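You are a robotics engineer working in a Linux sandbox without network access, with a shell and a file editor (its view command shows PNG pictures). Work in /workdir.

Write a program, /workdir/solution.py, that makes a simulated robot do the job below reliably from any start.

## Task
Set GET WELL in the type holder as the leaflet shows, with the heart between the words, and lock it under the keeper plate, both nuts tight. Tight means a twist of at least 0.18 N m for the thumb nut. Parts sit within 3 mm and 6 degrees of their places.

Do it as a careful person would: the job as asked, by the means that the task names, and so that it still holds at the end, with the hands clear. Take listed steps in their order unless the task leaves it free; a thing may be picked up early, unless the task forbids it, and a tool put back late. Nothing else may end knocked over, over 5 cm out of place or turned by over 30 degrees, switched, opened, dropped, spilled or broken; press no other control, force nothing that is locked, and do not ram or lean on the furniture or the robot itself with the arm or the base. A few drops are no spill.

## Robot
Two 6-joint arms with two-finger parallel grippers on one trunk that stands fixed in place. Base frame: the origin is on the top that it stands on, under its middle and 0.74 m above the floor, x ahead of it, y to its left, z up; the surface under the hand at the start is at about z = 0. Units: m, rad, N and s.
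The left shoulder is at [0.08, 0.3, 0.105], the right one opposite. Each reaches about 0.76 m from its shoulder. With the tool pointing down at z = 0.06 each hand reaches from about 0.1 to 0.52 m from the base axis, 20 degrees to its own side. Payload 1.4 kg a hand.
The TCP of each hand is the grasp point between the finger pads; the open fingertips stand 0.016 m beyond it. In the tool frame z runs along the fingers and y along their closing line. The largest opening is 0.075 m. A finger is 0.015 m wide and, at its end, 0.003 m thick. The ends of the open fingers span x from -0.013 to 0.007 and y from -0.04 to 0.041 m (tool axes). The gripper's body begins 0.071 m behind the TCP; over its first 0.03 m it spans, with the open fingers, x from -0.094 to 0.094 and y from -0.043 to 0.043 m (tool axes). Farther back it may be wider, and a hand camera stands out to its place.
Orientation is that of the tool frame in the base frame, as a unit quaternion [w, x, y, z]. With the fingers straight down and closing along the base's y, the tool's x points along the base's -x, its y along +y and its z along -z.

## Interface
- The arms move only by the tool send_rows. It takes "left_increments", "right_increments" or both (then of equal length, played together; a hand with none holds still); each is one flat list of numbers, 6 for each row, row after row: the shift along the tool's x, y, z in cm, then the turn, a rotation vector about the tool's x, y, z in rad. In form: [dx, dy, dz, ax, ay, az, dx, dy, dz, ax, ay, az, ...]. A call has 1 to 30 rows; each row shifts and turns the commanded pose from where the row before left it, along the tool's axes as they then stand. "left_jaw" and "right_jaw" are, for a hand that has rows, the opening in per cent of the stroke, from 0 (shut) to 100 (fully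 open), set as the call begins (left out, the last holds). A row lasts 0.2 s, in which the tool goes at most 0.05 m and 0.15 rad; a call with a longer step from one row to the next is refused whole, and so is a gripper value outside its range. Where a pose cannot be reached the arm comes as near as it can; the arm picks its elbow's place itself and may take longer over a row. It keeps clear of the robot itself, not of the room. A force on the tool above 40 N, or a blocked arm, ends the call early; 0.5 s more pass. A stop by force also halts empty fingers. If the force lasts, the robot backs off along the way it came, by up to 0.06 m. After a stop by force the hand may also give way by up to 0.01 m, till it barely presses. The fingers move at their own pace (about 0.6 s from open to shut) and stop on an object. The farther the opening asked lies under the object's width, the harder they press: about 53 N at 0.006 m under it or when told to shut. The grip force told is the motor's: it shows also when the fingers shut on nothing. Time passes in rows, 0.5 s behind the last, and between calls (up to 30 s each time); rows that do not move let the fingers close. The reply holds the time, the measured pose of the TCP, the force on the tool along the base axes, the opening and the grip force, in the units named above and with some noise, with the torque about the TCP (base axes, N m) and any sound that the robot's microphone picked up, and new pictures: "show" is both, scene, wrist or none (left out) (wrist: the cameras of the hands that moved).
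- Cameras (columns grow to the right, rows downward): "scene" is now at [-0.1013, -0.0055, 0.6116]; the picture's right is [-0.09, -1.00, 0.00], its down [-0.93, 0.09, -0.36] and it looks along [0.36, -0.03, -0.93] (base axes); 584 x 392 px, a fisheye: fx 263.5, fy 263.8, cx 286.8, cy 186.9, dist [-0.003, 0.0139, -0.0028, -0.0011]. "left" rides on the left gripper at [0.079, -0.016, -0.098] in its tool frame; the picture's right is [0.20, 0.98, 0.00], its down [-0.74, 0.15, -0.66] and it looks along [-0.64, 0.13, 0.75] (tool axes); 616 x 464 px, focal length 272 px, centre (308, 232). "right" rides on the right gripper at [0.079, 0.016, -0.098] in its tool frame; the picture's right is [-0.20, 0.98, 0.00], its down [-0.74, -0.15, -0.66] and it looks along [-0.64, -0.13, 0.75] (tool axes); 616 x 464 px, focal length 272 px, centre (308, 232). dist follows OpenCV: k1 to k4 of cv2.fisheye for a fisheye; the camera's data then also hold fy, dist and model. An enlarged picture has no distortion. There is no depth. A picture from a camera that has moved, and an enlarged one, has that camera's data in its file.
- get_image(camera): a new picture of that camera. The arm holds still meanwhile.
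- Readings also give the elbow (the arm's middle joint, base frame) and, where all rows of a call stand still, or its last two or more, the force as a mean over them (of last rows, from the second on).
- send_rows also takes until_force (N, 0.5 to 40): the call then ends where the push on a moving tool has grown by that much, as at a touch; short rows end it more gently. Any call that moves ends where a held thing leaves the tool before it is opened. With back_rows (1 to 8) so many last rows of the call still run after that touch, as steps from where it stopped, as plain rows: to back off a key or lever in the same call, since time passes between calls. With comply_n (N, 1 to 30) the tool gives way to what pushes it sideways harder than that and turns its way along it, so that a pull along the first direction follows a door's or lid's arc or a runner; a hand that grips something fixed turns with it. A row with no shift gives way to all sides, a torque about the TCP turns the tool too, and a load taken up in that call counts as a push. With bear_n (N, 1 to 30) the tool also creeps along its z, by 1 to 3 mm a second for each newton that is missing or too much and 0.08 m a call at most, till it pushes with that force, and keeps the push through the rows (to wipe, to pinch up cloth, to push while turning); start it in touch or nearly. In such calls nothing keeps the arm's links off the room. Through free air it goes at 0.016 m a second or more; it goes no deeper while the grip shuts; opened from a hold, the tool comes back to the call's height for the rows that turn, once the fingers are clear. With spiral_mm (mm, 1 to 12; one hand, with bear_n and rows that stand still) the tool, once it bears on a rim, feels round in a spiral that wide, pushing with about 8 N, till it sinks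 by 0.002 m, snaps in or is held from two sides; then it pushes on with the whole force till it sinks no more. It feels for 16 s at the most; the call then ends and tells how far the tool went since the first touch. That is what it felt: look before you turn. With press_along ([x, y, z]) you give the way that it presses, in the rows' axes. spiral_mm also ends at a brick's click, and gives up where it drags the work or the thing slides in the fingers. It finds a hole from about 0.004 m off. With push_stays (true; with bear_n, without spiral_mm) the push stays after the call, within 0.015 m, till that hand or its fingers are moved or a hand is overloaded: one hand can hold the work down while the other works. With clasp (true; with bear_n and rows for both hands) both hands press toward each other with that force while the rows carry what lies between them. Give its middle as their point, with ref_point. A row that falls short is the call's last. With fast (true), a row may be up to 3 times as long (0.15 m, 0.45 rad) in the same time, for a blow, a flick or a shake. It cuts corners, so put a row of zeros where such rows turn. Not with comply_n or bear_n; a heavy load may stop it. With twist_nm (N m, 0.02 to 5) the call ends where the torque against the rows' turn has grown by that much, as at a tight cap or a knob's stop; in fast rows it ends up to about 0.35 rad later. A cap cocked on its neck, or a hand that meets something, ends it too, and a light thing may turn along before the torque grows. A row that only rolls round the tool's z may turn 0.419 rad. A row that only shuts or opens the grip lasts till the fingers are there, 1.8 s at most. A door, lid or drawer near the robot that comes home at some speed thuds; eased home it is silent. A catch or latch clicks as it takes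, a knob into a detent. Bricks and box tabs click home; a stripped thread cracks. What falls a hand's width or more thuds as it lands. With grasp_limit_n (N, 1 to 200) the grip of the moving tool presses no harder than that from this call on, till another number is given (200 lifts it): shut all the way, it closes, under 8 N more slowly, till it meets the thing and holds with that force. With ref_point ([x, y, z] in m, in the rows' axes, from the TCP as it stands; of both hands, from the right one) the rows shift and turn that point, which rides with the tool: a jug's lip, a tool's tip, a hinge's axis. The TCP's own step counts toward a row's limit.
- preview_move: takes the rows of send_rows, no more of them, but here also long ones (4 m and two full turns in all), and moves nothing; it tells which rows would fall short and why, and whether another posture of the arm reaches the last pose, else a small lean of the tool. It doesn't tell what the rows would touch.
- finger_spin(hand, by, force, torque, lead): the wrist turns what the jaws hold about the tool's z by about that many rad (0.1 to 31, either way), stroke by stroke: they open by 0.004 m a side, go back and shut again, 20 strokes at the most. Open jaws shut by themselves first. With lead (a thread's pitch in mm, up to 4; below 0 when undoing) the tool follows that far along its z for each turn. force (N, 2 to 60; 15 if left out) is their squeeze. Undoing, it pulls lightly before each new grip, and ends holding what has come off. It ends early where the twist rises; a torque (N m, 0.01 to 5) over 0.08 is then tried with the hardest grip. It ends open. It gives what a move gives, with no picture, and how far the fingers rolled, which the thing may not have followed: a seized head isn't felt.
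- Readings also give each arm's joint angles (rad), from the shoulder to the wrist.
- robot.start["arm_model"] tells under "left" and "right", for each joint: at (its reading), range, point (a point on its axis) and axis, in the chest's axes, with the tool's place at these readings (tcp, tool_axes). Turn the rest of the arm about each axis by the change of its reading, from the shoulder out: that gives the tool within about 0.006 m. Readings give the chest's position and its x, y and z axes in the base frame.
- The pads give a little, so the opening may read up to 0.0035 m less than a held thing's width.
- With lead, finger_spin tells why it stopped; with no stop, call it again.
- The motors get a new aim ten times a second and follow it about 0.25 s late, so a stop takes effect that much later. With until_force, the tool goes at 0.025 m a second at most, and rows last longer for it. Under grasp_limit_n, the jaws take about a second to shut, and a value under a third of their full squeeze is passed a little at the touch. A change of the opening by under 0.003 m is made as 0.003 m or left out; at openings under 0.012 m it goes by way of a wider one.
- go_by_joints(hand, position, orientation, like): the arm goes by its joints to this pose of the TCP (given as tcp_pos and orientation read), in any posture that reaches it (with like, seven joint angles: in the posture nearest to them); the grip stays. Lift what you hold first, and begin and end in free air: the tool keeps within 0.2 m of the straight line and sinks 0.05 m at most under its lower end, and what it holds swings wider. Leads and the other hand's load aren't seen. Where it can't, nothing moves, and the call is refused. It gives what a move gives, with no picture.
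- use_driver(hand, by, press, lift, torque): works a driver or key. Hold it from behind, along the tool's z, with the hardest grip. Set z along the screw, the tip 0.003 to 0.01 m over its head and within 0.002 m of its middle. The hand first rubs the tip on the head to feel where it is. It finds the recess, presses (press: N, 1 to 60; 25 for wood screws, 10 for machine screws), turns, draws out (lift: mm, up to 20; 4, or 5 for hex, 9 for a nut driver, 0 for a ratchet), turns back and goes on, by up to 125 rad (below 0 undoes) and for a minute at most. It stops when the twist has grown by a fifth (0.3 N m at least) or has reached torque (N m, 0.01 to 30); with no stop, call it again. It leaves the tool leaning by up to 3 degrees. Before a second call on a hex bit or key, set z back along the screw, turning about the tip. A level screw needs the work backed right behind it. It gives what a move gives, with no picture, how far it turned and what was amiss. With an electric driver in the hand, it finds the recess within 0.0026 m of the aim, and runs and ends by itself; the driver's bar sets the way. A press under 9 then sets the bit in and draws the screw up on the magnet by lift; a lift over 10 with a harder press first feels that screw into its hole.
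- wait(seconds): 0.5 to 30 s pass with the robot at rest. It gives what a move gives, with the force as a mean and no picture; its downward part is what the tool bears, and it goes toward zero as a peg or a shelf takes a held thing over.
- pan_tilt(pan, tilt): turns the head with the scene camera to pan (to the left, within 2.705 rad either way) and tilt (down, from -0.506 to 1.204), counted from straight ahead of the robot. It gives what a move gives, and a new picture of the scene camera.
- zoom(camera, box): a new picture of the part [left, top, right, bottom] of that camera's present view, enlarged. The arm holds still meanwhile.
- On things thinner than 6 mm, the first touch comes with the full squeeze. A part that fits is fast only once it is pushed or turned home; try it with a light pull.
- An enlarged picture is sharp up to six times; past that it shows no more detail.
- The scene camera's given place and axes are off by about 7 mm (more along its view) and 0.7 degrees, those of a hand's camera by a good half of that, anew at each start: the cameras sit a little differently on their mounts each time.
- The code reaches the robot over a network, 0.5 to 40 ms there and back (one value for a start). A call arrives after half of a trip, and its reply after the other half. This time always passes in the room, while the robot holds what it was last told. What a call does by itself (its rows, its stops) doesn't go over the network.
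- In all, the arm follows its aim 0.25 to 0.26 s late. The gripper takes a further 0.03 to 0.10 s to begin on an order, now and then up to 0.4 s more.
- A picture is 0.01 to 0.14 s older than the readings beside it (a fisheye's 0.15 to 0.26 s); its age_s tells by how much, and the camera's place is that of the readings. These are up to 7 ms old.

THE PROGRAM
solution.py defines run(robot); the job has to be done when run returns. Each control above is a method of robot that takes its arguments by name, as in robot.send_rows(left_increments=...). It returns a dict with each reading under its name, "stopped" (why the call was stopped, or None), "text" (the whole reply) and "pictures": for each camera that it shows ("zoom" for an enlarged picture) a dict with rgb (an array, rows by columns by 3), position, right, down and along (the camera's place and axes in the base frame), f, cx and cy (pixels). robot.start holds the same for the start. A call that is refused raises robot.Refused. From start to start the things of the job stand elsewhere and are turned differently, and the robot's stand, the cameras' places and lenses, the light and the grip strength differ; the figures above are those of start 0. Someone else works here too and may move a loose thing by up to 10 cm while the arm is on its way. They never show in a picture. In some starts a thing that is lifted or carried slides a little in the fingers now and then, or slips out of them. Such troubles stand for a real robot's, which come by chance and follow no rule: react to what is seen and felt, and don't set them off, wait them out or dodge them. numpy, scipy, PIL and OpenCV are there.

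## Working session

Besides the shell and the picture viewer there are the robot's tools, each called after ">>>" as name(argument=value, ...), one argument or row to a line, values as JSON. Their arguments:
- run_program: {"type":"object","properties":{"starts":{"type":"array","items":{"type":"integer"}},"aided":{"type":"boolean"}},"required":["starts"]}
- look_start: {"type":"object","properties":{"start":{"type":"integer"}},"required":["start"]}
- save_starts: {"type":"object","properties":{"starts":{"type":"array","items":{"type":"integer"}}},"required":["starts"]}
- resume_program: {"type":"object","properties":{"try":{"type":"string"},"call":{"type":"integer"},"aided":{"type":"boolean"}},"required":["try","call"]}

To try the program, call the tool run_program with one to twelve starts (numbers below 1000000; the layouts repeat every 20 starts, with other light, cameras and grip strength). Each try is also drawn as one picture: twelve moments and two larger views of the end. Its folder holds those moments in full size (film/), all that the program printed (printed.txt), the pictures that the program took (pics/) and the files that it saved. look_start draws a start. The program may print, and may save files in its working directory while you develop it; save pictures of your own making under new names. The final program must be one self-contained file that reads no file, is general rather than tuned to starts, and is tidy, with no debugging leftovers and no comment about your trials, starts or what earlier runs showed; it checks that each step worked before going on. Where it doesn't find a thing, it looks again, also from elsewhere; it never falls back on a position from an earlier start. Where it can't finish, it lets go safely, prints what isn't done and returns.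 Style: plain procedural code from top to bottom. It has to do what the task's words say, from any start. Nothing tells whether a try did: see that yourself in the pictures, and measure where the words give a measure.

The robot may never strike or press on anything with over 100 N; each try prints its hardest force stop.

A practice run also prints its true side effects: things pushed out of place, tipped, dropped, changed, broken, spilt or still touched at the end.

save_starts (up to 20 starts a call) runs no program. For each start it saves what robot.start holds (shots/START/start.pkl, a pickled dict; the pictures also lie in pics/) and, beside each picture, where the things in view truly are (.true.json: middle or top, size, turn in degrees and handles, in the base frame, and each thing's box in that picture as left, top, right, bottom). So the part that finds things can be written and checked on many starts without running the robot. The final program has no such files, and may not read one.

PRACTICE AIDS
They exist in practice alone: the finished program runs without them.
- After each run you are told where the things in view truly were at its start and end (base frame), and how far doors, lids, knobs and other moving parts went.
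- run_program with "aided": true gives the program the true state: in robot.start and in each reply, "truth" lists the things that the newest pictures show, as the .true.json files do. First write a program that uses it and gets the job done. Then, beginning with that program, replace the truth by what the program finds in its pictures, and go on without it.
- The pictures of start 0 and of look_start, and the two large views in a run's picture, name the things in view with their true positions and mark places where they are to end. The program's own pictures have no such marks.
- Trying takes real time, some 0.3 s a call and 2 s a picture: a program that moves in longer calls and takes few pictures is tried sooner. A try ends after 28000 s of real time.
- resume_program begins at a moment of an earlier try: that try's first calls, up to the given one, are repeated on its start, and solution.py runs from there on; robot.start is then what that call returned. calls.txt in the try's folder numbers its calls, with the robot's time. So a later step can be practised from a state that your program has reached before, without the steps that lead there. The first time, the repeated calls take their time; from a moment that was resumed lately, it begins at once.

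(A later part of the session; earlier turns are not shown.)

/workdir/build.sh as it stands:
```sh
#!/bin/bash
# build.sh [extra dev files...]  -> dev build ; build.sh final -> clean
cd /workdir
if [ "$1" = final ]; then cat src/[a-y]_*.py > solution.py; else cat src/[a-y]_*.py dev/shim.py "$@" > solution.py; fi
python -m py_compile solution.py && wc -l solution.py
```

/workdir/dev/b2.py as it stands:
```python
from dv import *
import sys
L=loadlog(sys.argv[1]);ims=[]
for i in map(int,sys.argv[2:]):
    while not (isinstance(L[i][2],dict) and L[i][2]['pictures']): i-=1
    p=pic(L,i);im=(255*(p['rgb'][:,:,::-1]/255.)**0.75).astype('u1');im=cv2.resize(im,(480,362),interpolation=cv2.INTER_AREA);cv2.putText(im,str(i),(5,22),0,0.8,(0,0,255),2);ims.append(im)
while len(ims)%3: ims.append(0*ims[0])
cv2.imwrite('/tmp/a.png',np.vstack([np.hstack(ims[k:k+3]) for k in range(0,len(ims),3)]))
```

```bash
cd /workdir && grep -v '^$' runs/037_start147/printed.txt | sed -n 176,200p | cut -c1-200; cd dev; python b2.py 037_start147 531 543 549 555 556 577 578 705 701; grep -v '^$' ../runs/037_start128/printed.txt | grep -B6 -A6 'out of reach' | cut -c1-200
```

```text
[705]  studied nut:None 8
[705] grip nut:None (332.1 -34.2 5.3 yaw -1.0 tilt 0.7) NONE calls 0
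[709]  found False nut:None (332.1 -34.2 5.3 yaw -1.0 tilt 0.7) s 0.69 m 1.54 0.00
[713]  found False nut:None (332.7 -33.6 5.5 yaw -0.3 tilt 0.6) s 0.69 m 1.54 0.00
[718]  found False nut:None (332.8 -33.7 5.7 yaw -0.0 tilt 0.7) s 0.69 m 1.54 0.00
[718]  studied nut:None 13
[719] grip nut:None (384.7 -389.4 3.0 yaw 60.0 tilt 1.0) right w 28 set lean 1 play 7.0 calls 1
[723]   about holder 0.00/0.00 [ 306 -135   22]! | nut 0.00/1.84 [ 383 -391   18]! | C 0.95/2.27 [ 319 -336   18]!
[723]  found True nut:None (383.4 -391.0 5.6 yaw 60.0 tilt 0.2) s 0.85 m 1.84 0.00
[738]  picked 15 gap 26.3 held off [-1.   0.2 -0.3] [-0.2  0.2  0. ] True n0.76 n0.74 n0.77
[742]   sight [ -0.2  -2.5 -31.7] max 2.6 held off [-0.9  0.2 -0.4] [-0.4  0.2  0. ] (306.3 -135.2 22.7 yaw -91.0 tilt 0.3) ?0.62 ?0.76 n0.80 F [1.0, -0.2, 0.8]
[745]   sight [-0.2 -1.7 -6.8] max 1.7 held off [-0.9  0.2 -0.4] [-0.4  0.3 -0. ] (306.3 -135.7 22.7 yaw -90.9 tilt 0.4) ?0.86 ?0.81 n0.83 F [0.1, 0.4, 0.8]
[748]   sight [ 1.4  1.5 -5.5] max 2.1 held off [-0.8  0.2 -0.5] [-0.4  0.3 -0. ] (306.3 -135.7 22.5 yaw -90.9 tilt 0.6) ?0.84 ?0.82 n0.84 F [-0.9, 0.9, 7.6]
[751]   sight [-1.4  0.3 -5.5] max 1.4 held off [-0.8  0.2 -0.5] [-0.4  0.3 -0. ] (306.3 -135.7 22.5 yaw -90.9 tilt 0.5) ?0.85 ?0.83 n0.85 F [0.1, 0.5, 7.6]
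[754]   sight [ 0.4 -0.2 -0.3] max 0.5 held off [-1.   0.2 -0.4] [-0.5  0.7 -0. ] (306.2 -135.7 22.5 yaw -91.0 tilt 0.5) ?0.83 ?0.83 n0.80 F [0.5, -0.6, 4.4]
[756]   turn False h 5.0 T [-0.08, 0.36, 0.07] gf 54.7 roll -1.75
[760]  sits True nut:None [ 0.3  0.1  0.1 -0.2  0.8 -0. ] ?0.77 ?0.85 n0.80
[764]  sits True nut:None [-0.2  0.  -0.1  0.2  0.2 -0. ] ?0.86 ?0.82 n0.80
[769]   turn False h 4.9 T [-0.04, -0.14, 0.02] gf 24.2 roll -1.74
[774]  sits True nut:None [-0.1 -0.  -0.4  0.3 -0.1 -0. ] ?0.87 ?0.83 n0.82
[779]   turn False h 4.5 T [-0.02, -0.03, 0.06] gf 23.6 roll -1.74
[784]  sits True nut:None [-0.2 -0.1 -0.7  0.2 -0.1 -0. ] ?0.88 ?0.82 n0.82
[788]   turn False h 3.8 T [-0.05, -0.12, 0.03] gf 23.9 roll -1.74
[793]  sits True nut:None [-0.1 -0.1 -0.5  0.3 -0.2 -0. ] ?0.88 ?0.82 n0.85
[797]   turn False h 3.2 T [-0.01, -0.21, 0.03] gf 26.8 roll -1.74
[396] grip block:None (185.4 139.8 9.1 yaw -24.5 tilt 90.6) left w 26 relay lean 31 play 7.0 calls 1
[400]   about E/t90 0.93/2.27 [176 147   9]!T
[400]  found True block:E (186.2 141.4 8.8 yaw -87.4 tilt 90.2) s 0.91 m 2.27 0.93
[401] grip block:E (186.2 141.4 8.8 yaw -87.4 tilt 90.2) left w 26 relay lean 30 play 7.0 calls 1
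[404]   about E/t89 0.92/2.05 [176 148   8]!T
[404]  found True block:E (186.1 141.7 8.5 yaw -132.0 tilt 89.9) s 0.83 m 2.05 0.92
Trying the E in pocket 6 again, as the left arm stopped: out of reach.
[414] freed None
[415] grip block:E (186.7 141.5 8.0 yaw -108.9 tilt 90.0) left w 26 relay lean 30 play 7.0 calls 1
[418]   about E/t90 0.92/2.19 [176 147   9]!T
[418]  found True block:E (186.3 141.1 8.9 yaw -69.4 tilt 90.2) s 0.83 m 2.19 0.92
Trying the E in pocket 6 again, as the left arm stopped: out of reach.
[430] freed None
[431] grip block:E (186.8 141.4 7.9 yaw -118.2 tilt 90.0) left w 26 relay lean 6 play 7.0 calls 1
[435]   about E/t90 0.92/1.78 [175 146   9]!T
[435]  found True block:E (185.6 139.7 8.7 yaw -23.4 tilt 90.4) s 0.78 m 1.78 0.92
[448]  picked 13 gap 25.2 held off [0.1 0.1 0.6] [-0.5  0.2 -0.2] True b0.59 b0.57 b0.75
[449]  spot (269.0 157.4 14.2 yaw -5.0 tilt 90.2)
```

View /tmp/a.png

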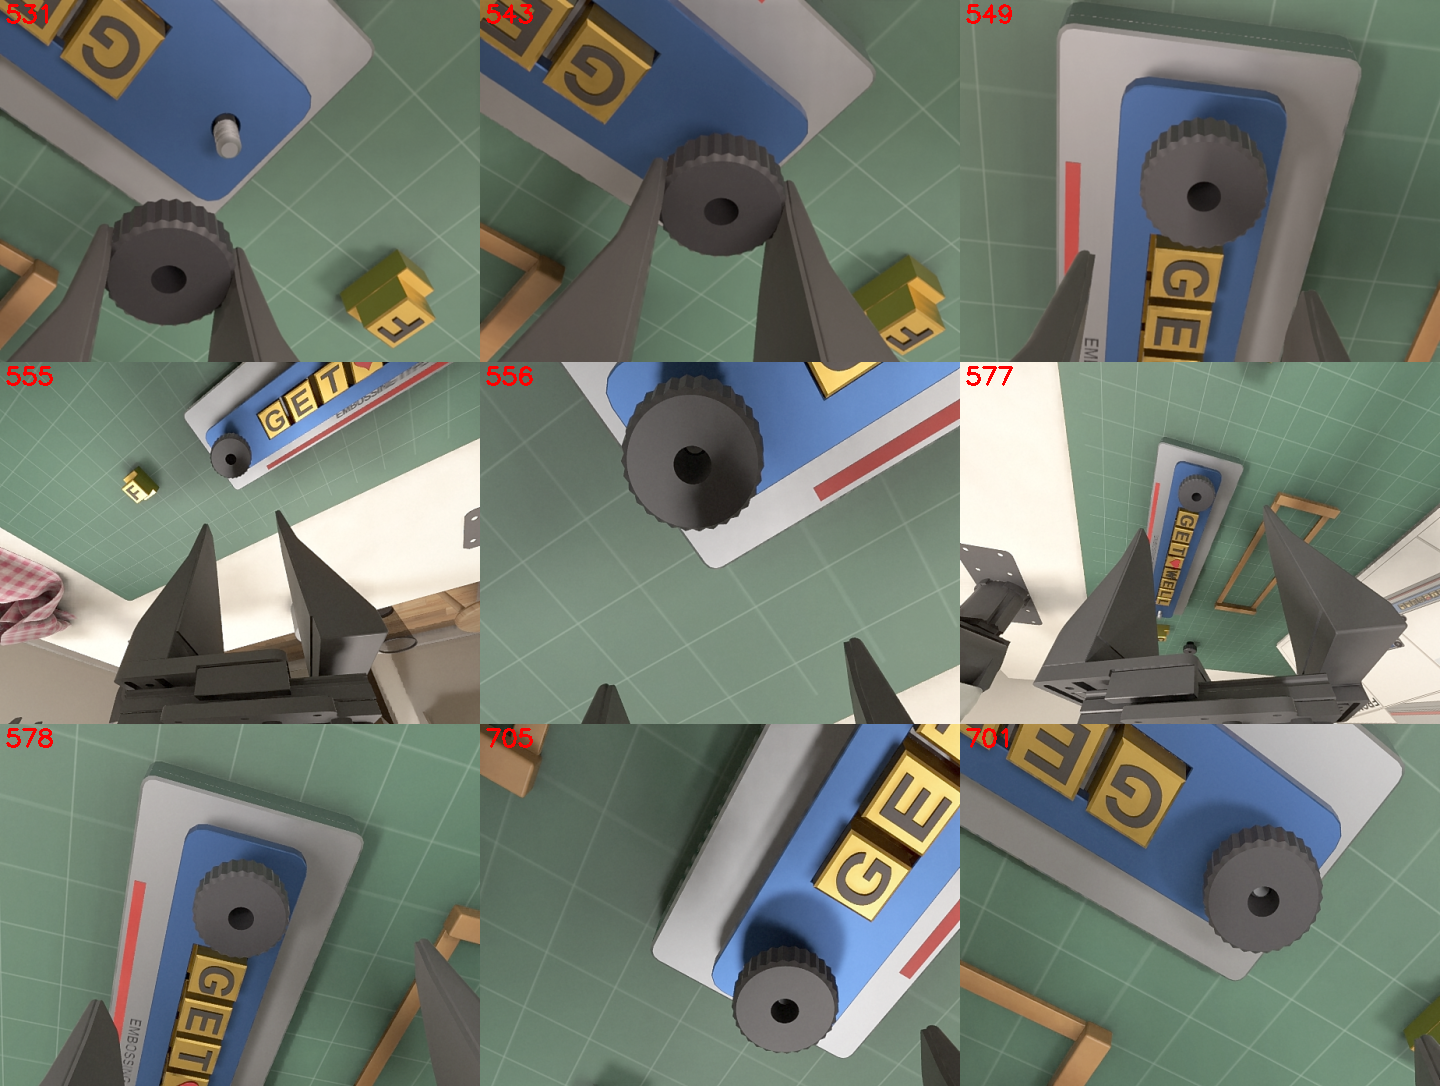

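```bash
cd /workdir && ./build.sh dev/w1.py && rm -rf dev/src_038 && cp -r src dev/src_038
```

```text
2217 solution.py
```

>>> run_program(
  starts=[200,201,202,203,204,205,206,207,208,209,210,211],
)

```text
start 200: the program ran to its end; ended at 1437 s after 921 calls; force stops 0; side effects: none; picture: runs/038_start200/film.png
truly, at the start (base frame, m): type holder middle [0.305, -0.13, 0.026], turned -90.0 degrees; letter g block middle [0.43, 0.073, 0.019], turned 112.0 degrees; letter e block middle [0.486, -0.426, 0.019], turned 27.0 degrees; letter t block middle [0.328, 0.123, 0.019], turned 165.0 degrees; letter w block middle [0.483, -0.345, 0.019], turned -10.0 degrees; letter e block middle [0.208, 0.13, 0.019], turned 97.0 degrees; letter l block middle [0.363, -0.444, 0.019], turned 90.0 degrees; letter l block middle [0.352, 0.226, 0.019], turned -111.0 degrees; keeper plate middle [0.425, -0.13, 0.018], turned -90.0 degrees; thumb nut middle [0.411, 0.157, 0.015], turned -37.0 degrees; thumb nut middle [0.395, -0.4, 0.015], turned -90.0 degrees; letter c block middle [0.32, -0.33, 0.019], turned -83.0 degrees; gingham middle [0.298, 0.414, 0.024], its own corners [[0.328, 0.511, 0.003], [0.226, 0.451, 0.001], [0.268, 0.474, 0.027], [0.417, 0.331, 0.001]], 22% lying open; plate rest middle [0.425, -0.13, 0.011], turned -90.0 degrees; project board middle [0.475, -0.13, 0.003], turned -90.0 degrees; letter f block middle [0.32, 0.07, 0.019], turned -90.0 degrees
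truly, at the end (base frame, m): type holder middle [0.305, -0.13, 0.026], turned -90.0 degrees; letter g block middle [0.305, -0.061, 0.029], turned -90.0 degrees; letter e block middle [0.304, -0.159, 0.029], turned -90.0 degrees; letter t block middle [0.305, -0.1, 0.029], turned -90.0 degrees; heart block middle [0.305, -0.12, 0.029], turned -90.0 degrees; letter w block middle [0.305, -0.139, 0.029], turned -90.0 degrees; letter e block middle [0.305, -0.081, 0.029], turned -90.0 degrees; letter l block middle [0.305, -0.199, 0.029], turned -90.0 degrees; letter l block middle [0.304, -0.178, 0.029], turned -90.0 degrees; keeper plate middle [0.305, -0.129, 0.031], turned -90.0 degrees; thumb nut middle [0.305, -0.026, 0.043], turned 89.0 degrees; thumb nut middle [0.304, -0.234, 0.043], turned -99.0 degrees; gingham middle [0.298, 0.414, 0.024], its own corners [[0.328, 0.511, 0.003], [0.226, 0.451, 0.001], [0.268, 0.474, 0.027], [0.417, 0.331, 0.001]], 22% lying open; letter c block middle [0.32, -0.33, 0.019], turned -83.0 degrees

start 201: the program ran to its end; ended at 1426 s after 910 calls; force stops 0; side effects: none; picture: runs/038_start201/film.png
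truly, at the start (base frame, m): type holder middle [0.299, -0.138, 0.026], turned -94.0 degrees; letter g block middle [0.279, 0.192, 0.019], turned 57.0 degrees; letter e block middle [0.383, -0.474, 0.019], turned 2.0 degrees; letter t block middle [0.356, 0.19, 0.019], turned 147.0 degrees; letter w block middle [0.484, -0.154, 0.019], turned 26.0 degrees; letter e block middle [0.449, 0.114, 0.019], turned 170.0 degrees; letter l block middle [0.443, -0.408, 0.019], turned 130.0 degrees; letter l block middle [0.206, 0.164, 0.019], turned 105.0 degrees; keeper plate middle [0.418, -0.145, 0.018], turned -94.0 degrees; thumb nut middle [0.405, 0.126, 0.015], turned -94.0 degrees; thumb nut middle [0.372, -0.413, 0.015], turned -94.0 degrees; letter c block middle [0.301, -0.338, 0.019], turned -87.0 degrees; gingham middle [0.298, 0.414, 0.024], its own corners [[0.328, 0.511, 0.003], [0.226, 0.451, 0.001], [0.268, 0.474, 0.027], [0.417, 0.331, 0.001]], 22% lying open; plate rest middle [0.418, -0.145, 0.011], turned -94.0 degrees; project board middle [0.468, -0.148, 0.003], turned -94.0 degrees; letter f block middle [0.326, 0.061, 0.019], turned -94.0 degrees
truly, at the end (base frame, m): type holder middle [0.298, -0.137, 0.026], turned -94.0 degrees; letter g block middle [0.303, -0.069, 0.029], turned -94.0 degrees; letter e block middle [0.296, -0.167, 0.029], turned -94.0 degrees; letter t block middle [0.3, -0.108, 0.029], turned -94.0 degrees; heart block middle [0.299, -0.127, 0.029], turned -94.0 degrees; letter w block middle [0.297, -0.147, 0.029], turned -94.0 degrees; letter e block middle [0.301, -0.088, 0.029], turned -94.0 degrees; letter l block middle [0.295, -0.186, 0.029], turned -94.0 degrees; letter l block middle [0.293, -0.206, 0.029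], turned -94.0 degrees; keeper plate middle [0.298, -0.137, 0.031], turned -94.0 degrees; thumb nut middle [0.305, -0.034, 0.043], turned 135.0 degrees; thumb nut middle [0.291, -0.241, 0.043], turned -72.0 degrees; gingham middle [0.298, 0.414, 0.024], its own corners [[0.328, 0.511, 0.003], [0.226, 0.451, 0.001], [0.268, 0.474, 0.027], [0.417, 0.331, 0.001]], 22% lying open; letter c block middle [0.301, -0.338, 0.019], turned -87.0 degrees

start 202: the program ran to its end; ended at 1547 s after 1027 calls; force stops 0; side effects: none; picture: runs/038_start202/film.png
truly, at the start (base frame, m): type holder middle [0.31, -0.066, 0.026], turned -84.0 degrees; letter g block middle [0.163, 0.115, 0.013], turned -104.0 degrees; letter e block middle [0.162, -0.291, 0.013], turned 30.0 degrees; letter t block middle [0.285, 0.286, 0.019], turned 159.0 degrees; heart block middle [0.302, -0.433, 0.019], turned -85.0 degrees; letter w block middle [0.521, 0.003, 0.019], turned 20.0 degrees; letter e block middle [0.214, 0.174, 0.019], turned -61.0 degrees; letter l block middle [0.275, -0.373, 0.019], turned -105.0 degrees; letter l block middle [0.381, 0.261, 0.019], turned 166.0 degrees; keeper plate middle [0.425, -0.08, 0.018], turned -90.0 degrees; thumb nut middle [0.395, 0.19, 0.015], turned -90.0 degrees; thumb nut middle [0.395, -0.35, 0.015], turned -90.0 degrees; letter c block middle [0.32, -0.28, 0.019], turned -83.0 degrees; letter f block middle [0.32, 0.12, 0.019], turned -90.0 degrees; gingham middle [0.298, 0.464, 0.024], its own corners [[0.328, 0.561, 0.003], [0.226, 0.501, 0.001], [0.268, 0.524, 0.027], [0.417, 0.381, 0.001]], 22% lying open; plate rest middle [0.425, -0.08, 0.011], turned -90.0 degrees
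truly, at the end (base frame, m): type holder middle [0.31, -0.066, 0.026], turned -84.0 degrees; letter g block middle [0.303, 0.003, 0.029], turned -84.0 degrees; letter e block middle [0.313, -0.095, 0.029], turned -84.0 degrees; letter t block middle [0.307, -0.037, 0.029], turned -84.0 degrees; letter e block middle [0.305, -0.017, 0.029], turned -84.0 degrees; letter l block middle [0.317, -0.134, 0.029], turned -84.0 degrees; keeper plate middle [0.31, -0.066, 0.031], turned -84.0 degrees; thumb nut middle [0.299, 0.038, 0.043], turned 45.0 degrees; thumb nut middle [0.321, -0.169, 0.043], turned 91.0 degrees; gingham middle [0.298, 0.464, 0.024], its own corners [[0.328, 0.561, 0.003], [0.226, 0.501, 0.001], [0.268, 0.524, 0.027], [0.417, 0.381, 0.001]], 22% lying open; letter c block middle [0.32, -0.28, 0.019], turned -83.0 degrees; letter f block middle [0.32, 0.12, 0.019], turned -90.0 degrees

start 203: the program ran to its end; ended at 1390 s after 918 calls; force stops 0; side effects: none; picture: runs/038_start203/film.png
truly, at the start (base frame, m): type holder middle [0.305, -0.13, 0.026], turned -90.0 degrees; letter g block middle [0.457, 0.071, 0.019], turned -130.0 degrees; letter e block middle [0.162, -0.464, 0.013], turned -8.0 degrees; letter t block middle [0.423, 0.211, 0.019], turned -117.0 degrees; letter w block middle [0.473, -0.32, 0.019], turned -117.0 degrees; letter e block middle [0.363, 0.093, 0.019], turned -1.0 degrees; letter l block middle [0.471, -0.393, 0.019], turned 176.0 degrees; letter l block middle [0.242, 0.057, 0.019], turned -67.0 degrees; keeper plate middle [0.425, -0.13, 0.018], turned -90.0 degrees; thumb nut middle [0.395, 0.14, 0.015], turned -90.0 degrees; thumb nut middle [0.395, -0.4, 0.015],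 turned -90.0 degrees; letter c block middle [0.32, -0.33, 0.019], turned -83.0 degrees; gingham middle [0.298, 0.414, 0.024], its own corners [[0.328, 0.511, 0.003], [0.226, 0.451, 0.001], [0.268, 0.474, 0.027], [0.417, 0.331, 0.001]], 22% lying open; plate rest middle [0.425, -0.13, 0.011], turned -90.0 degrees; project board middle [0.475, -0.13, 0.003], turned -90.0 degrees; letter f block middle [0.32, 0.07, 0.019], turned -90.0 degrees
truly, at the end (base frame, m): type holder middle [0.305, -0.13, 0.026], turned -90.0 degrees; letter g block middle [0.305, -0.061, 0.029], turned -90.0 degrees; letter t block middle [0.305, -0.101, 0.029], turned -90.0 degrees; heart block middle [0.305, -0.12, 0.029], turned -90.0 degrees; letter w block middle [0.305, -0.14, 0.029], turned -90.0 degrees; letter e block middle [0.305, -0.081, 0.029], turned -90.0 degrees; letter l block middle [0.304, -0.199, 0.029], turned -91.0 degrees; letter l block middle [0.305, -0.179, 0.029], turned -90.0 degrees; keeper plate middle [0.305, -0.13, 0.031], turned -90.0 degrees; thumb nut middle [0.305, -0.026, 0.043], turned 39.0 degrees; thumb nut middle [0.305, -0.234, 0.043], turned 114.0 degrees; gingham middle [0.298, 0.414, 0.024], its own corners [[0.328, 0.511, 0.003], [0.226, 0.451, 0.001], [0.268, 0.474, 0.027], [0.417, 0.331, 0.001]], 22% lying open; letter c block middle [0.32, -0.33, 0.019], turned -83.0 degrees

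start 204: the program ran to its end; ended at 1579 s after 1023 calls; force stops 0; side effects: none; picture: runs/038_start204/film.png
truly, at the start (base frame, m): type holder middle [0.305, -0.13, 0.026], turned -90.0 degrees; letter g block middle [0.369, 0.229, 0.019], turned 49.0 degrees; letter e block middle [0.469, -0.409, 0.019], turned 58.0 degrees; letter t block middle [0.411, 0.083, 0.019], turned 51.0 degrees; letter w block middle [0.412, -0.286, 0.019], turned -171.0 degrees; letter e block middle [0.474, 0.19, 0.019], turned -179.0 degrees; letter l block middle [0.502, 0.084, 0.019], turned 16.0 degrees; keeper plate middle [0.425, -0.13, 0.018], turned -90.0 degrees; thumb nut middle [0.395, 0.14, 0.015], turned -90.0 degrees; thumb nut middle [0.399, -0.389, 0.015], turned 39.0 degrees; letter c block middle [0.32, -0.33, 0.019], turned -83.0 degrees; gingham middle [0.298, 0.414, 0.024], its own corners [[0.328, 0.511, 0.003], [0.226, 0.451, 0.001], [0.268, 0.474, 0.027], [0.417, 0.331, 0.001]], 22% lying open; plate rest middle [0.425, -0.13, 0.011], turned -90.0 degrees; project board middle [0.475, -0.13, 0.003], turned -90.0 degrees; letter f block middle [0.32, 0.07, 0.019], turned -90.0 degrees; leaflet middle [0.656, -0.13, 0.139], turned -90.0 degrees
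truly, at the end (base frame, m): type holder middle [0.305, -0.13, 0.026], turned -90.0 degrees; letter g block middle [0.305, -0.061, 0.029], turned -90.0 degrees; letter e block middle [0.305, -0.159, 0.029], turned -90.0 degrees; letter t block middle [0.305, -0.101, 0.029], turned -90.0 degrees; heart block middle [0.305, -0.12, 0.029], turned -90.0 degrees; letter w block middle [0.305, -0.14, 0.029], turned -91.0 degrees; letter e block middle [0.305, -0.081, 0.029], turned -90.0 degrees; letter l block middle [0.305, -0.179, 0.029], turned -91.0 degrees; keeper plate middle [0.304, -0.13, 0.031], turned -90.0 degrees; thumb nut middle [0.305, -0.026, 0.043], turned -70.0 degrees; thumb nut middle [0.304, -0.234, 0.043], turned 63.0 degrees; gingham middle [0.298, 0.414, 0.024], its own corners [[0.328, 0.511, 0.003], [0.226, 0.451, 0.001], [0.268, 0.474, 0.027], [0.417, 0.331, 0.001]], 22% lying open; letter c block middle [0.32, -0.33, 0.019], turned -83.0 degrees

start 205: the program ran to its end; ended at 1745 s after 1107 calls; force stops 0; side effects: none; picture: runs/038_start205/film.png
truly, at the start (base frame, m): type holder middle [0.305, -0.23, 0.026], turned -90.0 degrees; letter g block middle [0.24, 0.096, 0.019], turned 101.0 degrees; letter e block middle [0.226, -0.513, 0.019], turned 111.0 degrees; letter t block middle [0.452, 0.106, 0.019], turned 155.0 degrees; heart block middle [0.454, -0.537, 0.019], turned -58.0 degrees; letter w block middle [0.413, -0.374, 0.019], turned 73.0 degrees; letter e block middle [0.323, -0.064, 0.019], turned 58.0 degrees; letter l block middle [0.354, -0.571, 0.019], turned 159.0 degrees; letter l block middle [0.252, -0.032, 0.019], turned 118.0 degrees; keeper plate middle [0.425, -0.23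, 0.018], turned -90.0 degrees; thumb nut middle [0.395, 0.04, 0.015], turned -90.0 degrees; thumb nut middle [0.395, -0.5, 0.015], turned -90.0 degrees; plate rest middle [0.425, -0.23, 0.011], turned -90.0 degrees; gingham middle [0.298, 0.314, 0.024], its own corners [[0.328, 0.411, 0.003], [0.226, 0.351, 0.001], [0.268, 0.374, 0.027], [0.417, 0.231, 0.001]], 22% lying open; project board middle [0.475, -0.23, 0.003], turned -90.0 degrees; letter c block middle [0.32, -0.43, 0.019], turned -83.0 degrees
truly, at the end (base frame, m): type holder middle [0.305, -0.23, 0.026], turned -90.0 degrees; letter g block middle [0.305, -0.161, 0.029], turned -90.0 degrees; letter e block middle [0.305, -0.259, 0.029], turned -90.0 degrees; letter t block middle [0.305, -0.2, 0.029], turned -90.0 degrees; heart block middle [0.305, -0.22, 0.029], turned -90.0 degrees; letter w block middle [0.305, -0.239, 0.029], turned -90.0 degrees; letter e block middle [0.305, -0.18, 0.029], turned -90.0 degrees; letter l block middle [0.305, -0.278, 0.029], turned -90.0 degrees; letter l block middle [0.305, -0.298, 0.029], turned -90.0 degrees; keeper plate middle [0.305, -0.23, 0.031], turned -90.0 degrees; thumb nut middle [0.305, -0.126, 0.043], turned 18.0 degrees; thumb nut middle [0.305, -0.334, 0.043], turned 78.0 degrees; letter c block middle [0.322, -0.45, 0.014], turned -67.0 degrees; gingham middle [0.298, 0.314, 0.024], its own corners [[0.328, 0.411, 0.003], [0.226, 0.351, 0.001], [0.268, 0.374, 0.027], [0.417, 0.231, 0.001]], 22% lying open; plate rest middle [0.425, -0.23, 0.011], turned -90.0 degrees; project board middle [0.475, -0.23, 0.003], turned -90.0 degrees

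start 206: the program ran to its end; ended at 1195 s after 756 calls; force stops 0; side effects: none; picture: runs/038_start206/film.png
truly, at the start (base frame, m): type holder middle [0.294, -0.201, 0.026], turned 103.0 degrees; letter g block middle [0.124, 0.055, 0.013], turned 87.0 degrees; letter t block middle [0.201, 0.103, 0.019], turned 128.0 degrees; heart block middle [0.272, -0.512, 0.019], turned -80.0 degrees; letter w block middle [0.486, -0.212, 0.019], turned 83.0 degrees; letter e block middle [0.311, 0.028, 0.019], turned -165.0 degrees; letter l block middle [0.269, -0.568, 0.019], turned 56.0 degrees; letter l block middle [0.367, 0.113, 0.019], turned -138.0 degrees; keeper plate middle [0.425, -0.23, 0.018], turned -90.0 degrees; thumb nut middle [0.395, 0.04, 0.015], turned -90.0 degrees; thumb nut middle [0.395, -0.5, 0.015], turned -90.0 degrees; plate rest middle [0.425, -0.23, 0.011], turned -90.0 degrees; gingham middle [0.298, 0.314, 0.024], its own corners [[0.328, 0.411, 0.003], [0.226, 0.351, 0.001], [0.268, 0.374, 0.027], [0.417, 0.231, 0.001]], 22% lying open; project board middle [0.475, -0.23, 0.003], turned -90.0 degrees; letter c block middle [0.32, -0.43, 0.019], turned -83.0 degrees; leaflet middle [0.656, -0.23, 0.139], turned -90.0 degrees
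truly, at the end (base frame, m): type holder middle [0.294, -0.201, 0.026], turned 102.0 degrees; letter g block middle [0.309, -0.268, 0.029], turned 102.0 degrees; letter e block middle [0.304, -0.249, 0.029], turned 103.0 degrees; letter t block middle [0.3, -0.23, 0.029], turned 102.0 degrees; heart block middle [0.296, -0.21, 0.029], turned 103.0 degrees; letter w block middle [0.292, -0.192, 0.029], turned 102.0 degrees; letter e block middle [0.288, -0.172, 0.029], turned 103.0 degrees; letter l block middle [0.279, -0.134, 0.029], turned 102.0 degrees; letter l block middle [0.284, -0.153, 0.029], turned 102.0 degrees; keeper plate middle [0.294, -0.2, 0.031], turned 103.0 degrees; thumb nut middle [0.272, -0.099, 0.043], turned -40.0 degrees; thumb nut middle [0.316, -0.303, 0.043], turned 94.0 degrees; letter c block middle [0.32, -0.43, 0.019], turned -83.0 degrees; gingham middle [0.298, 0.314, 0.024], its own corners [[0.328, 0.411, 0.003], [0.226, 0.351, 0.001], [0.268, 0.374, 0.027], [0.417, 0.231, 0.001]], 22% lying open; plate rest middle [0.425, -0.23, 0.011], turned -90.0 degrees

start 207: the program ran to its end; ended at 1331 s after 801 calls; force stops 0; side effects: none; picture: runs/038_start207/film.png
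truly, at the start (base frame, m): type holder middle [0.302, -0.135, 0.026], turned -91.0 degrees; letter g block middle [0.196, 0.183, 0.019], turned -62.0 degrees; letter e block middle [0.351, -0.498, 0.019], turned -171.0 degrees; letter t block middle [0.251, 0.181, 0.019], turned -80.0 degrees; heart block middle [0.467, -0.42, 0.019], turned -83.0 degrees; letter w block middle [0.502, -0.348, 0.019], turned -86.0 degrees; letter e block middle [0.224, 0.079, 0.019], turned 58.0 degrees; letter l block middle [0.317, 0.214, 0.019], turned 150.0 degrees; keeper plate middle [0.422, -0.136, 0.018], turned -91.0 degrees; thumb nut middle [0.376, 0.151, 0.015], turned 41.0 degrees; thumb nut middle [0.38, -0.39, 0.015], turned -47.0 degrees; letter c block middle [0.314, -0.335, 0.019], turned -84.0 degrees; gingham middle [0.298, 0.414, 0.024], its own corners [[0.328, 0.511, 0.003], [0.226, 0.451, 0.001], [0.268, 0.474, 0.027], [0.417, 0.331, 0.001]], 22% lying open; plate rest middle [0.422, -0.136, 0.011], turned -91.0 degrees; project board middle [0.472, -0.137, 0.003], turned -91.0 degrees; letter f block middle [0.32, 0.065, 0.019], turned -91.0 degrees
truly, at the end (base frame, m): type holder middle [0.302, -0.135, 0.026], turned -91.0 degrees; letter g block middle [0.303, -0.066, 0.029], turned -91.0 degrees; letter e block middle [0.301, -0.164, 0.029], turned -91.0 degrees; letter t block middle [0.302, -0.105, 0.029], turned -91.0 degrees; heart block middle [0.302, -0.125, 0.029], turned -91.0 degrees; letter e block middle [0.303, -0.086, 0.029], turned -91.0 degrees; letter l block middle [0.301, -0.184, 0.029], turned -91.0 degrees; letter l block middle [0.3, -0.204, 0.029], turned -91.0 degrees; keeper plate middle [0.301, -0.135, 0.031],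 turned -91.0 degrees; thumb nut middle [0.303, -0.031, 0.043], turned 79.0 degrees; thumb nut middle [0.3, -0.239, 0.043], turned -25.0 degrees; gingham middle [0.298, 0.414, 0.024], its own corners [[0.328, 0.511, 0.003], [0.226, 0.451, 0.001], [0.268, 0.474, 0.027], [0.417, 0.331, 0.001]], 22% lying open; letter c block middle [0.314, -0.335, 0.019], turned -84.0 degrees

start 208: the program ran to its end; ended at 1606 s after 1029 calls; force stops 0; side effects: none; picture: runs/038_start208/film.png
truly, at the start (base frame, m): type holder middle [0.309, -0.176, 0.026], turned -97.0 degrees; letter g block middle [0.194, 0.214, 0.019], turned 112.0 degrees; letter e block middle [0.358, -0.463, 0.019], turned -79.0 degrees; letter t block middle [0.143, 0.051, 0.013], turned -54.0 degrees; letter w block middle [0.5, -0.338, 0.019], turned -147.0 degrees; letter e block middle [0.168, 0.142, 0.008], turned -30.0 degrees; letter l block middle [0.324, 0.023, 0.019], turned -86.0 degrees; keeper plate middle [0.425, -0.13, 0.018], turned -90.0 degrees; thumb nut middle [0.395, 0.14, 0.015], turned -90.0 degrees; thumb nut middle [0.395, -0.4, 0.015], turned -90.0 degrees; letter c block middle [0.32, -0.33, 0.019], turned -83.0 degrees; gingham middle [0.298, 0.414, 0.024], its own corners [[0.328, 0.511, 0.003], [0.226, 0.451, 0.001], [0.268, 0.474, 0.027], [0.417, 0.331, 0.001]], 22% lying open; plate rest middle [0.425, -0.13, 0.011], turned -90.0 degrees; project board middle [0.475, -0.13, 0.003], turned -90.0 degrees; letter f block middle [0.32, 0.07, 0.019], turned -90.0 degrees; leaflet middle [0.656, -0.13, 0.139], turned -90.0 degrees
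truly, at the end (base frame, m): type holder middle [0.309, -0.176, 0.026], turned -97.0 degrees; letter g block middle [0.317, -0.108, 0.029], turned -97.0 degrees; letter e block middle [0.315, -0.127, 0.029], turned -97.0 degrees; letter t block middle [0.312, -0.147, 0.029], turned -97.0 degrees; heart block middle [0.31, -0.166, 0.029], turned -97.0 degrees; letter w block middle [0.308, -0.185, 0.029], turned -97.0 degrees; letter e block middle [0.305, -0.205, 0.029], turned -97.0 degrees; letter l block middle [0.303, -0.224, 0.029], turned -97.0 degrees; letter l block middle [0.301, -0.244, 0.029], turned -97.0 degrees; keeper plate middle [0.308, -0.176, 0.031], turned -97.0 degrees; thumb nut middle [0.321, -0.073, 0.043], turned -170.0 degrees; thumb nut middle [0.297, -0.279, 0.043], turned -79.0 degrees; gingham middle [0.298, 0.414, 0.024], its own corners [[0.328, 0.511, 0.003], [0.226, 0.451, 0.001], [0.268, 0.474, 0.027], [0.417, 0.331, 0.001]], 22% lying open; letter c block middle [0.32, -0.33, 0.019], turned -83.0 degrees

start 209: the program ran to its end; ended at 1455 s after 923 calls; force stops 0; side effects: none; picture: runs/038_start209/film.png
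truly, at the start (base frame, m): type holder middle [0.299, -0.056, 0.026], turned 93.0 degrees; letter g block middle [0.481, 0.188, 0.019], turned 9.0 degrees; letter e block middle [0.248, -0.341, 0.019], turned -53.0 degrees; letter t block middle [0.24, 0.308, 0.019], turned -27.0 degrees; heart block middle [0.192, -0.298, 0.019], turned -71.0 degrees; letter w block middle [0.498, -0.102, 0.019], turned 81.0 degrees; letter e block middle [0.195, 0.241, 0.019], turned -35.0 degrees; letter l block middle [0.284, -0.395, 0.019], turned 168.0 degrees; letter l block middle [0.395, 0.288, 0.019], turned -37.0 degrees; keeper plate middle [0.408, -0.037, 0.018], turned -90.0 degrees; thumb nut middle [0.379, 0.233, 0.015], turned -90.0 degrees; thumb nut middle [0.39, -0.316, 0.015], turned -114.0 degrees; letter c block middle [0.303, -0.237, 0.019], turned -83.0 degrees; letter f block middle [0.304, 0.163, 0.019], turned -90.0 degrees; gingham middle [0.298, 0.514, 0.024], its own corners [[0.328, 0.611, 0.003], [0.226, 0.551, 0.001], [0.268, 0.574, 0.027], [0.417, 0.431, 0.001]], 22% lying open; plate rest middle [0.408, -0.037, 0.011], turned -90.0 degrees
truly, at the end (base frame, m): type holder middle [0.299, -0.056, 0.026], turned 93.0 degrees; letter g block middle [0.303, -0.124, 0.029], turned 93.0 degrees; letter e block middle [0.301, -0.105, 0.029], turned 93.0 degrees; letter t block middle [0.301, -0.085, 0.029], turned 93.0 degrees; heart block middle [0.299, -0.066, 0.029], turned 93.0 degrees; letter w block middle [0.299, -0.046, 0.029], turned 93.0 degrees; letter e block middle [0.298, -0.026, 0.029], turned 93.0 degrees; letter l block middle [0.295, 0.013, 0.029], turned 94.0 degrees; letter l block middle [0.296, -0.007, 0.029], turned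 93.0 degrees; keeper plate middle [0.299, -0.055, 0.031], turned -87.0 degrees; thumb nut middle [0.293, 0.048, 0.043], turned -73.0 degrees; thumb nut middle [0.305, -0.16, 0.043], turned -76.0 degrees; gingham middle [0.298, 0.514, 0.024], its own corners [[0.328, 0.611, 0.003], [0.226, 0.551, 0.001], [0.268, 0.574, 0.027], [0.417, 0.431, 0.001]], 22% lying open; letter c block middle [0.303, -0.237, 0.019], turned -83.0 degrees; letter f block middle [0.304, 0.163, 0.019], turned -90.0 degrees

start 210: the program ran to its end; ended at 1481 s after 973 calls; force stops 0; side effects: none; picture: runs/038_start210/film.png
truly, at the start (base frame, m): type holder middle [0.236, -0.177, 0.026], turned -82.0 degrees; letter g block middle [0.166, 0.108, 0.019], turned -9.0 degrees; letter e block middle [0.283, -0.428, 0.019], turned -84.0 degrees; letter t block middle [0.124, 0.146, 0.017], turned -71.0 degrees; letter w block middle [0.469, -0.13, 0.019], turned 120.0 degrees; letter e block middle [0.413, 0.184, 0.019], turned 46.0 degrees; letter l block middle [0.343, -0.469, 0.019], turned 159.0 degrees; letter l block middle [0.312, 0.187, 0.019], turned -64.0 degrees; keeper plate middle [0.373, -0.141, 0.018], turned -89.0 degrees; thumb nut middle [0.337, 0.128, 0.015], turned -89.0 degrees; thumb nut middle [0.349, -0.411, 0.015], turned -89.0 degrees; letter c block middle [0.273, -0.343, 0.019], turned -82.0 degrees; plate rest middle [0.373, -0.141, 0.011], turned -89.0 degrees; project board middle [0.423, -0.14, 0.003], turned -89.0 degrees; gingham middle [0.248, 0.414, 0.024], its own corners [[0.278, 0.511, 0.003], [0.176, 0.451, 0.001], [0.218, 0.474, 0.027], [0.367, 0.331, 0.001]], 22% lying open; leaflet middle [0.604, -0.136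, 0.139], turned -89.0 degrees
truly, at the end (base frame, m): type holder middle [0.236, -0.177, 0.026], turned -82.0 degrees; letter g block middle [0.227, -0.109, 0.029], turned -82.0 degrees; letter e block middle [0.229, -0.128, 0.029], turned -82.0 degrees; letter t block middle [0.232, -0.147, 0.029], turned -82.0 degrees; heart block middle [0.235, -0.167, 0.029], turned -82.0 degrees; letter w block middle [0.237, -0.186, 0.029], turned -82.0 degrees; letter e block middle [0.241, -0.206, 0.029], turned -82.0 degrees; letter l block middle [0.243, -0.225, 0.029], turned -82.0 degrees; letter l block middle [0.246, -0.244, 0.029], turned -82.0 degrees; keeper plate middle [0.236, -0.177, 0.031], turned -82.0 degrees; thumb nut middle [0.222, -0.074, 0.043], turned 152.0 degrees; thumb nut middle [0.251, -0.28, 0.043], turned -68.0 degrees; gingham middle [0.248, 0.414, 0.024], its own corners [[0.278, 0.511, 0.003], [0.176, 0.451, 0.001], [0.218, 0.474, 0.027], [0.367, 0.331, 0.001]], 22% lying open; letter c block middle [0.273, -0.343, 0.019], turned -82.0 degrees

start 211: the program ran to its end; ended at 1684 s after 1099 calls; force stops 0; side effects: none; picture: runs/038_start211/film.png
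truly, at the start (base frame, m): type holder middle [0.305, -0.23, 0.026], turned -90.0 degrees; letter g block middle [0.288, 0.096, 0.019], turned -166.0 degrees; letter e block middle [0.356, -0.568, 0.019], turned -162.0 degrees; letter t block middle [0.324, -0.066, 0.019], turned -141.0 degrees; heart block middle [0.11, -0.42, 0.013], turned 145.0 degrees; letter w block middle [0.462, -0.412, 0.019], turned 41.0 degrees; letter e block middle [0.365, 0.002, 0.019], turned -76.0 degrees; letter l block middle [0.173, -0.458, 0.013], turned 49.0 degrees; letter l block middle [0.107, -0.041, 0.013], turned 117.0 degrees; keeper plate middle [0.425, -0.23, 0.018], turned -90.0 degrees; thumb nut middle [0.395, 0.04, 0.015], turned -90.0 degrees; thumb nut middle [0.395, -0.5, 0.015], turned -90.0 degrees; plate rest middle [0.425, -0.23, 0.011], turned -90.0 degrees; gingham middle [0.298, 0.314, 0.024], its own corners [[0.328, 0.411, 0.003], [0.226, 0.351, 0.001], [0.268, 0.374, 0.027], [0.417, 0.231, 0.001]], 22% lying open; project board middle [0.475, -0.23, 0.003], turned -90.0 degrees; letter c block middle [0.32, -0.43, 0.019], turned -83.0 degrees
truly, at the end (base frame, m): type holder middle [0.305, -0.23, 0.026], turned -90.0 degrees; letter g block middle [0.305, -0.161, 0.029], turned -90.0 degrees; letter e block middle [0.305, -0.259, 0.029], turned -90.0 degrees; letter t block middle [0.305, -0.2, 0.029], turned -90.0 degrees; heart block middle [0.305, -0.22, 0.029], turned -90.0 degrees; letter w block middle [0.305, -0.239, 0.029], turned -90.0 degrees; letter e block middle [0.305, -0.18, 0.029], turned -90.0 degrees; letter l block middle [0.305, -0.278, 0.029], turned -90.0 degrees; letter l block middle [0.305, -0.298, 0.029], turned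 -90.0 degrees; keeper plate middle [0.305, -0.23, 0.031], turned -90.0 degrees; thumb nut middle [0.305, -0.126, 0.043], turned -81.0 degrees; thumb nut middle [0.305, -0.334, 0.043], turned -88.0 degrees; letter c block middle [0.32, -0.43, 0.019], turned -83.0 degrees; gingham middle [0.298, 0.314, 0.024], its own corners [[0.328, 0.411, 0.003], [0.226, 0.351, 0.001], [0.268, 0.374, 0.027], [0.417, 0.231, 0.001]], 22% lying open; plate rest middle [0.425, -0.23, 0.011], turned -90.0 degrees
```

```bash
cd /workdir; for d in runs/038_*; do echo "$d: $(grep -h 'Trying\|GET WELL\|Not done\|Trace' $d/printed.txt | sed 's/Trying the //; s/ again, as//; s/the \(right\|left\) arm stopped: stopped in row \([0-9]*\).*left the tool.*/DROP r\2/; s/, with the heart.*//' | tr '\n' '|')"; done; grep -n ' C[ /]\|Trying' runs/038_start205/printed.txt | cut -c1-260
```

```text
runs/038_start200: GET WELL is set|
runs/038_start201: GET WELL is set|
runs/038_start202: E in pocket 2 the block does not find its place.|E in pocket 6 the right arm stopped: out of reach.|E in pocket 6 DROP r15|GET WELL is set|
runs/038_start203: GET WELL is set|
runs/038_start204: G in pocket 1 DROP r5|G in pocket 1 DROP r23|E in pocket 2 something is in the way of the right hand.|T in pocket 3 something is in the way of the right hand.|L in pocket 7 something is in the way of the right hand.|right nut something is in the way of the right hand.|GET WELL is set|
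runs/038_start205: T in pocket 3 DROP r5|L in pocket 7 DROP r6|L in pocket 7 DROP r15|L in pocket 7 the block has turned in the fingers.|L in pocket 7 the block has turned in the fingers.|left nut DROP r13|GET WELL is set|
runs/038_start206: GET WELL is set|
runs/038_start207: GET WELL is set|
runs/038_start208: E in pocket 6 the left arm stopped: out of reach.|E in pocket 6 the left arm stopped: out of reach.|GET WELL is set|
runs/038_start209: heart in pocket 4 DROP r5|GET WELL is set|
runs/038_start210: GET WELL is set|
runs/038_start211: heart in pocket 4 DROP r5|heart in pocket 4 something is in the way of the right hand.|heart in pocket 4 DROP r5|L in pocket 8 DROP r5|L in pocket 8 DROP r13|GET WELL is set|
4:[55] survey holder 0.00/0.00 [ 298 -233   23]! | plate 0.00/0.00 [ 418 -232   18] | C 0.96/2.22 [ 311 -436   19] | L 0.83/1.99 [ 346 -584   14] | heart 0.96/2.21 [ 448 -545   18] | W 0.92/2.15 [ 408 -381   17] | nut 0.00/1.72 [ 388 -508   18] | nut/t90 0.00/
36:Trying the T in pocket 3 again, as the left arm stopped: stopped in row 5 (left hand): the held thing left the tool; the commanded pose is now the measured one.
87:[394] survey holder 0.00/0.00 [ 297 -232   23]! | plate 0.00/0.00 [ 418 -232   18] | C 0.96/2.22 [ 311 -436   19] | L 0.96/2.27 [ 342 -574   18]! | nut 0.00/1.70 [ 384 -503   18]! | nut/t90 0.00/1.33 [ 245 -596   18] | nut/t50 0.00/1.31 [ 340 -570   18] | L
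89:[400]   about C 0.92/1.74 [ 309 -432   19]! | E 0.92/2.22 [ 215 -514   19]!
103:Trying the L in pocket 7 again, as the right arm stopped: stopped in row 6 (right hand): the held thing left the tool; the commanded pose is now the measured one.
129:Trying the L in pocket 7 again, as the right arm stopped: stopped in row 15 (right hand): the held thing left the tool; the commanded pose is now the measured one.
137:Trying the L in pocket 7 again, as the block has turned in the fingers.
140:Trying the L in pocket 7 again, as the block has turned in the fingers.
199:Trying the left nut again, as the right arm stopped: stopped in row 13 (right hand): the held thing left the tool; the commanded pose is now the measured one.
```

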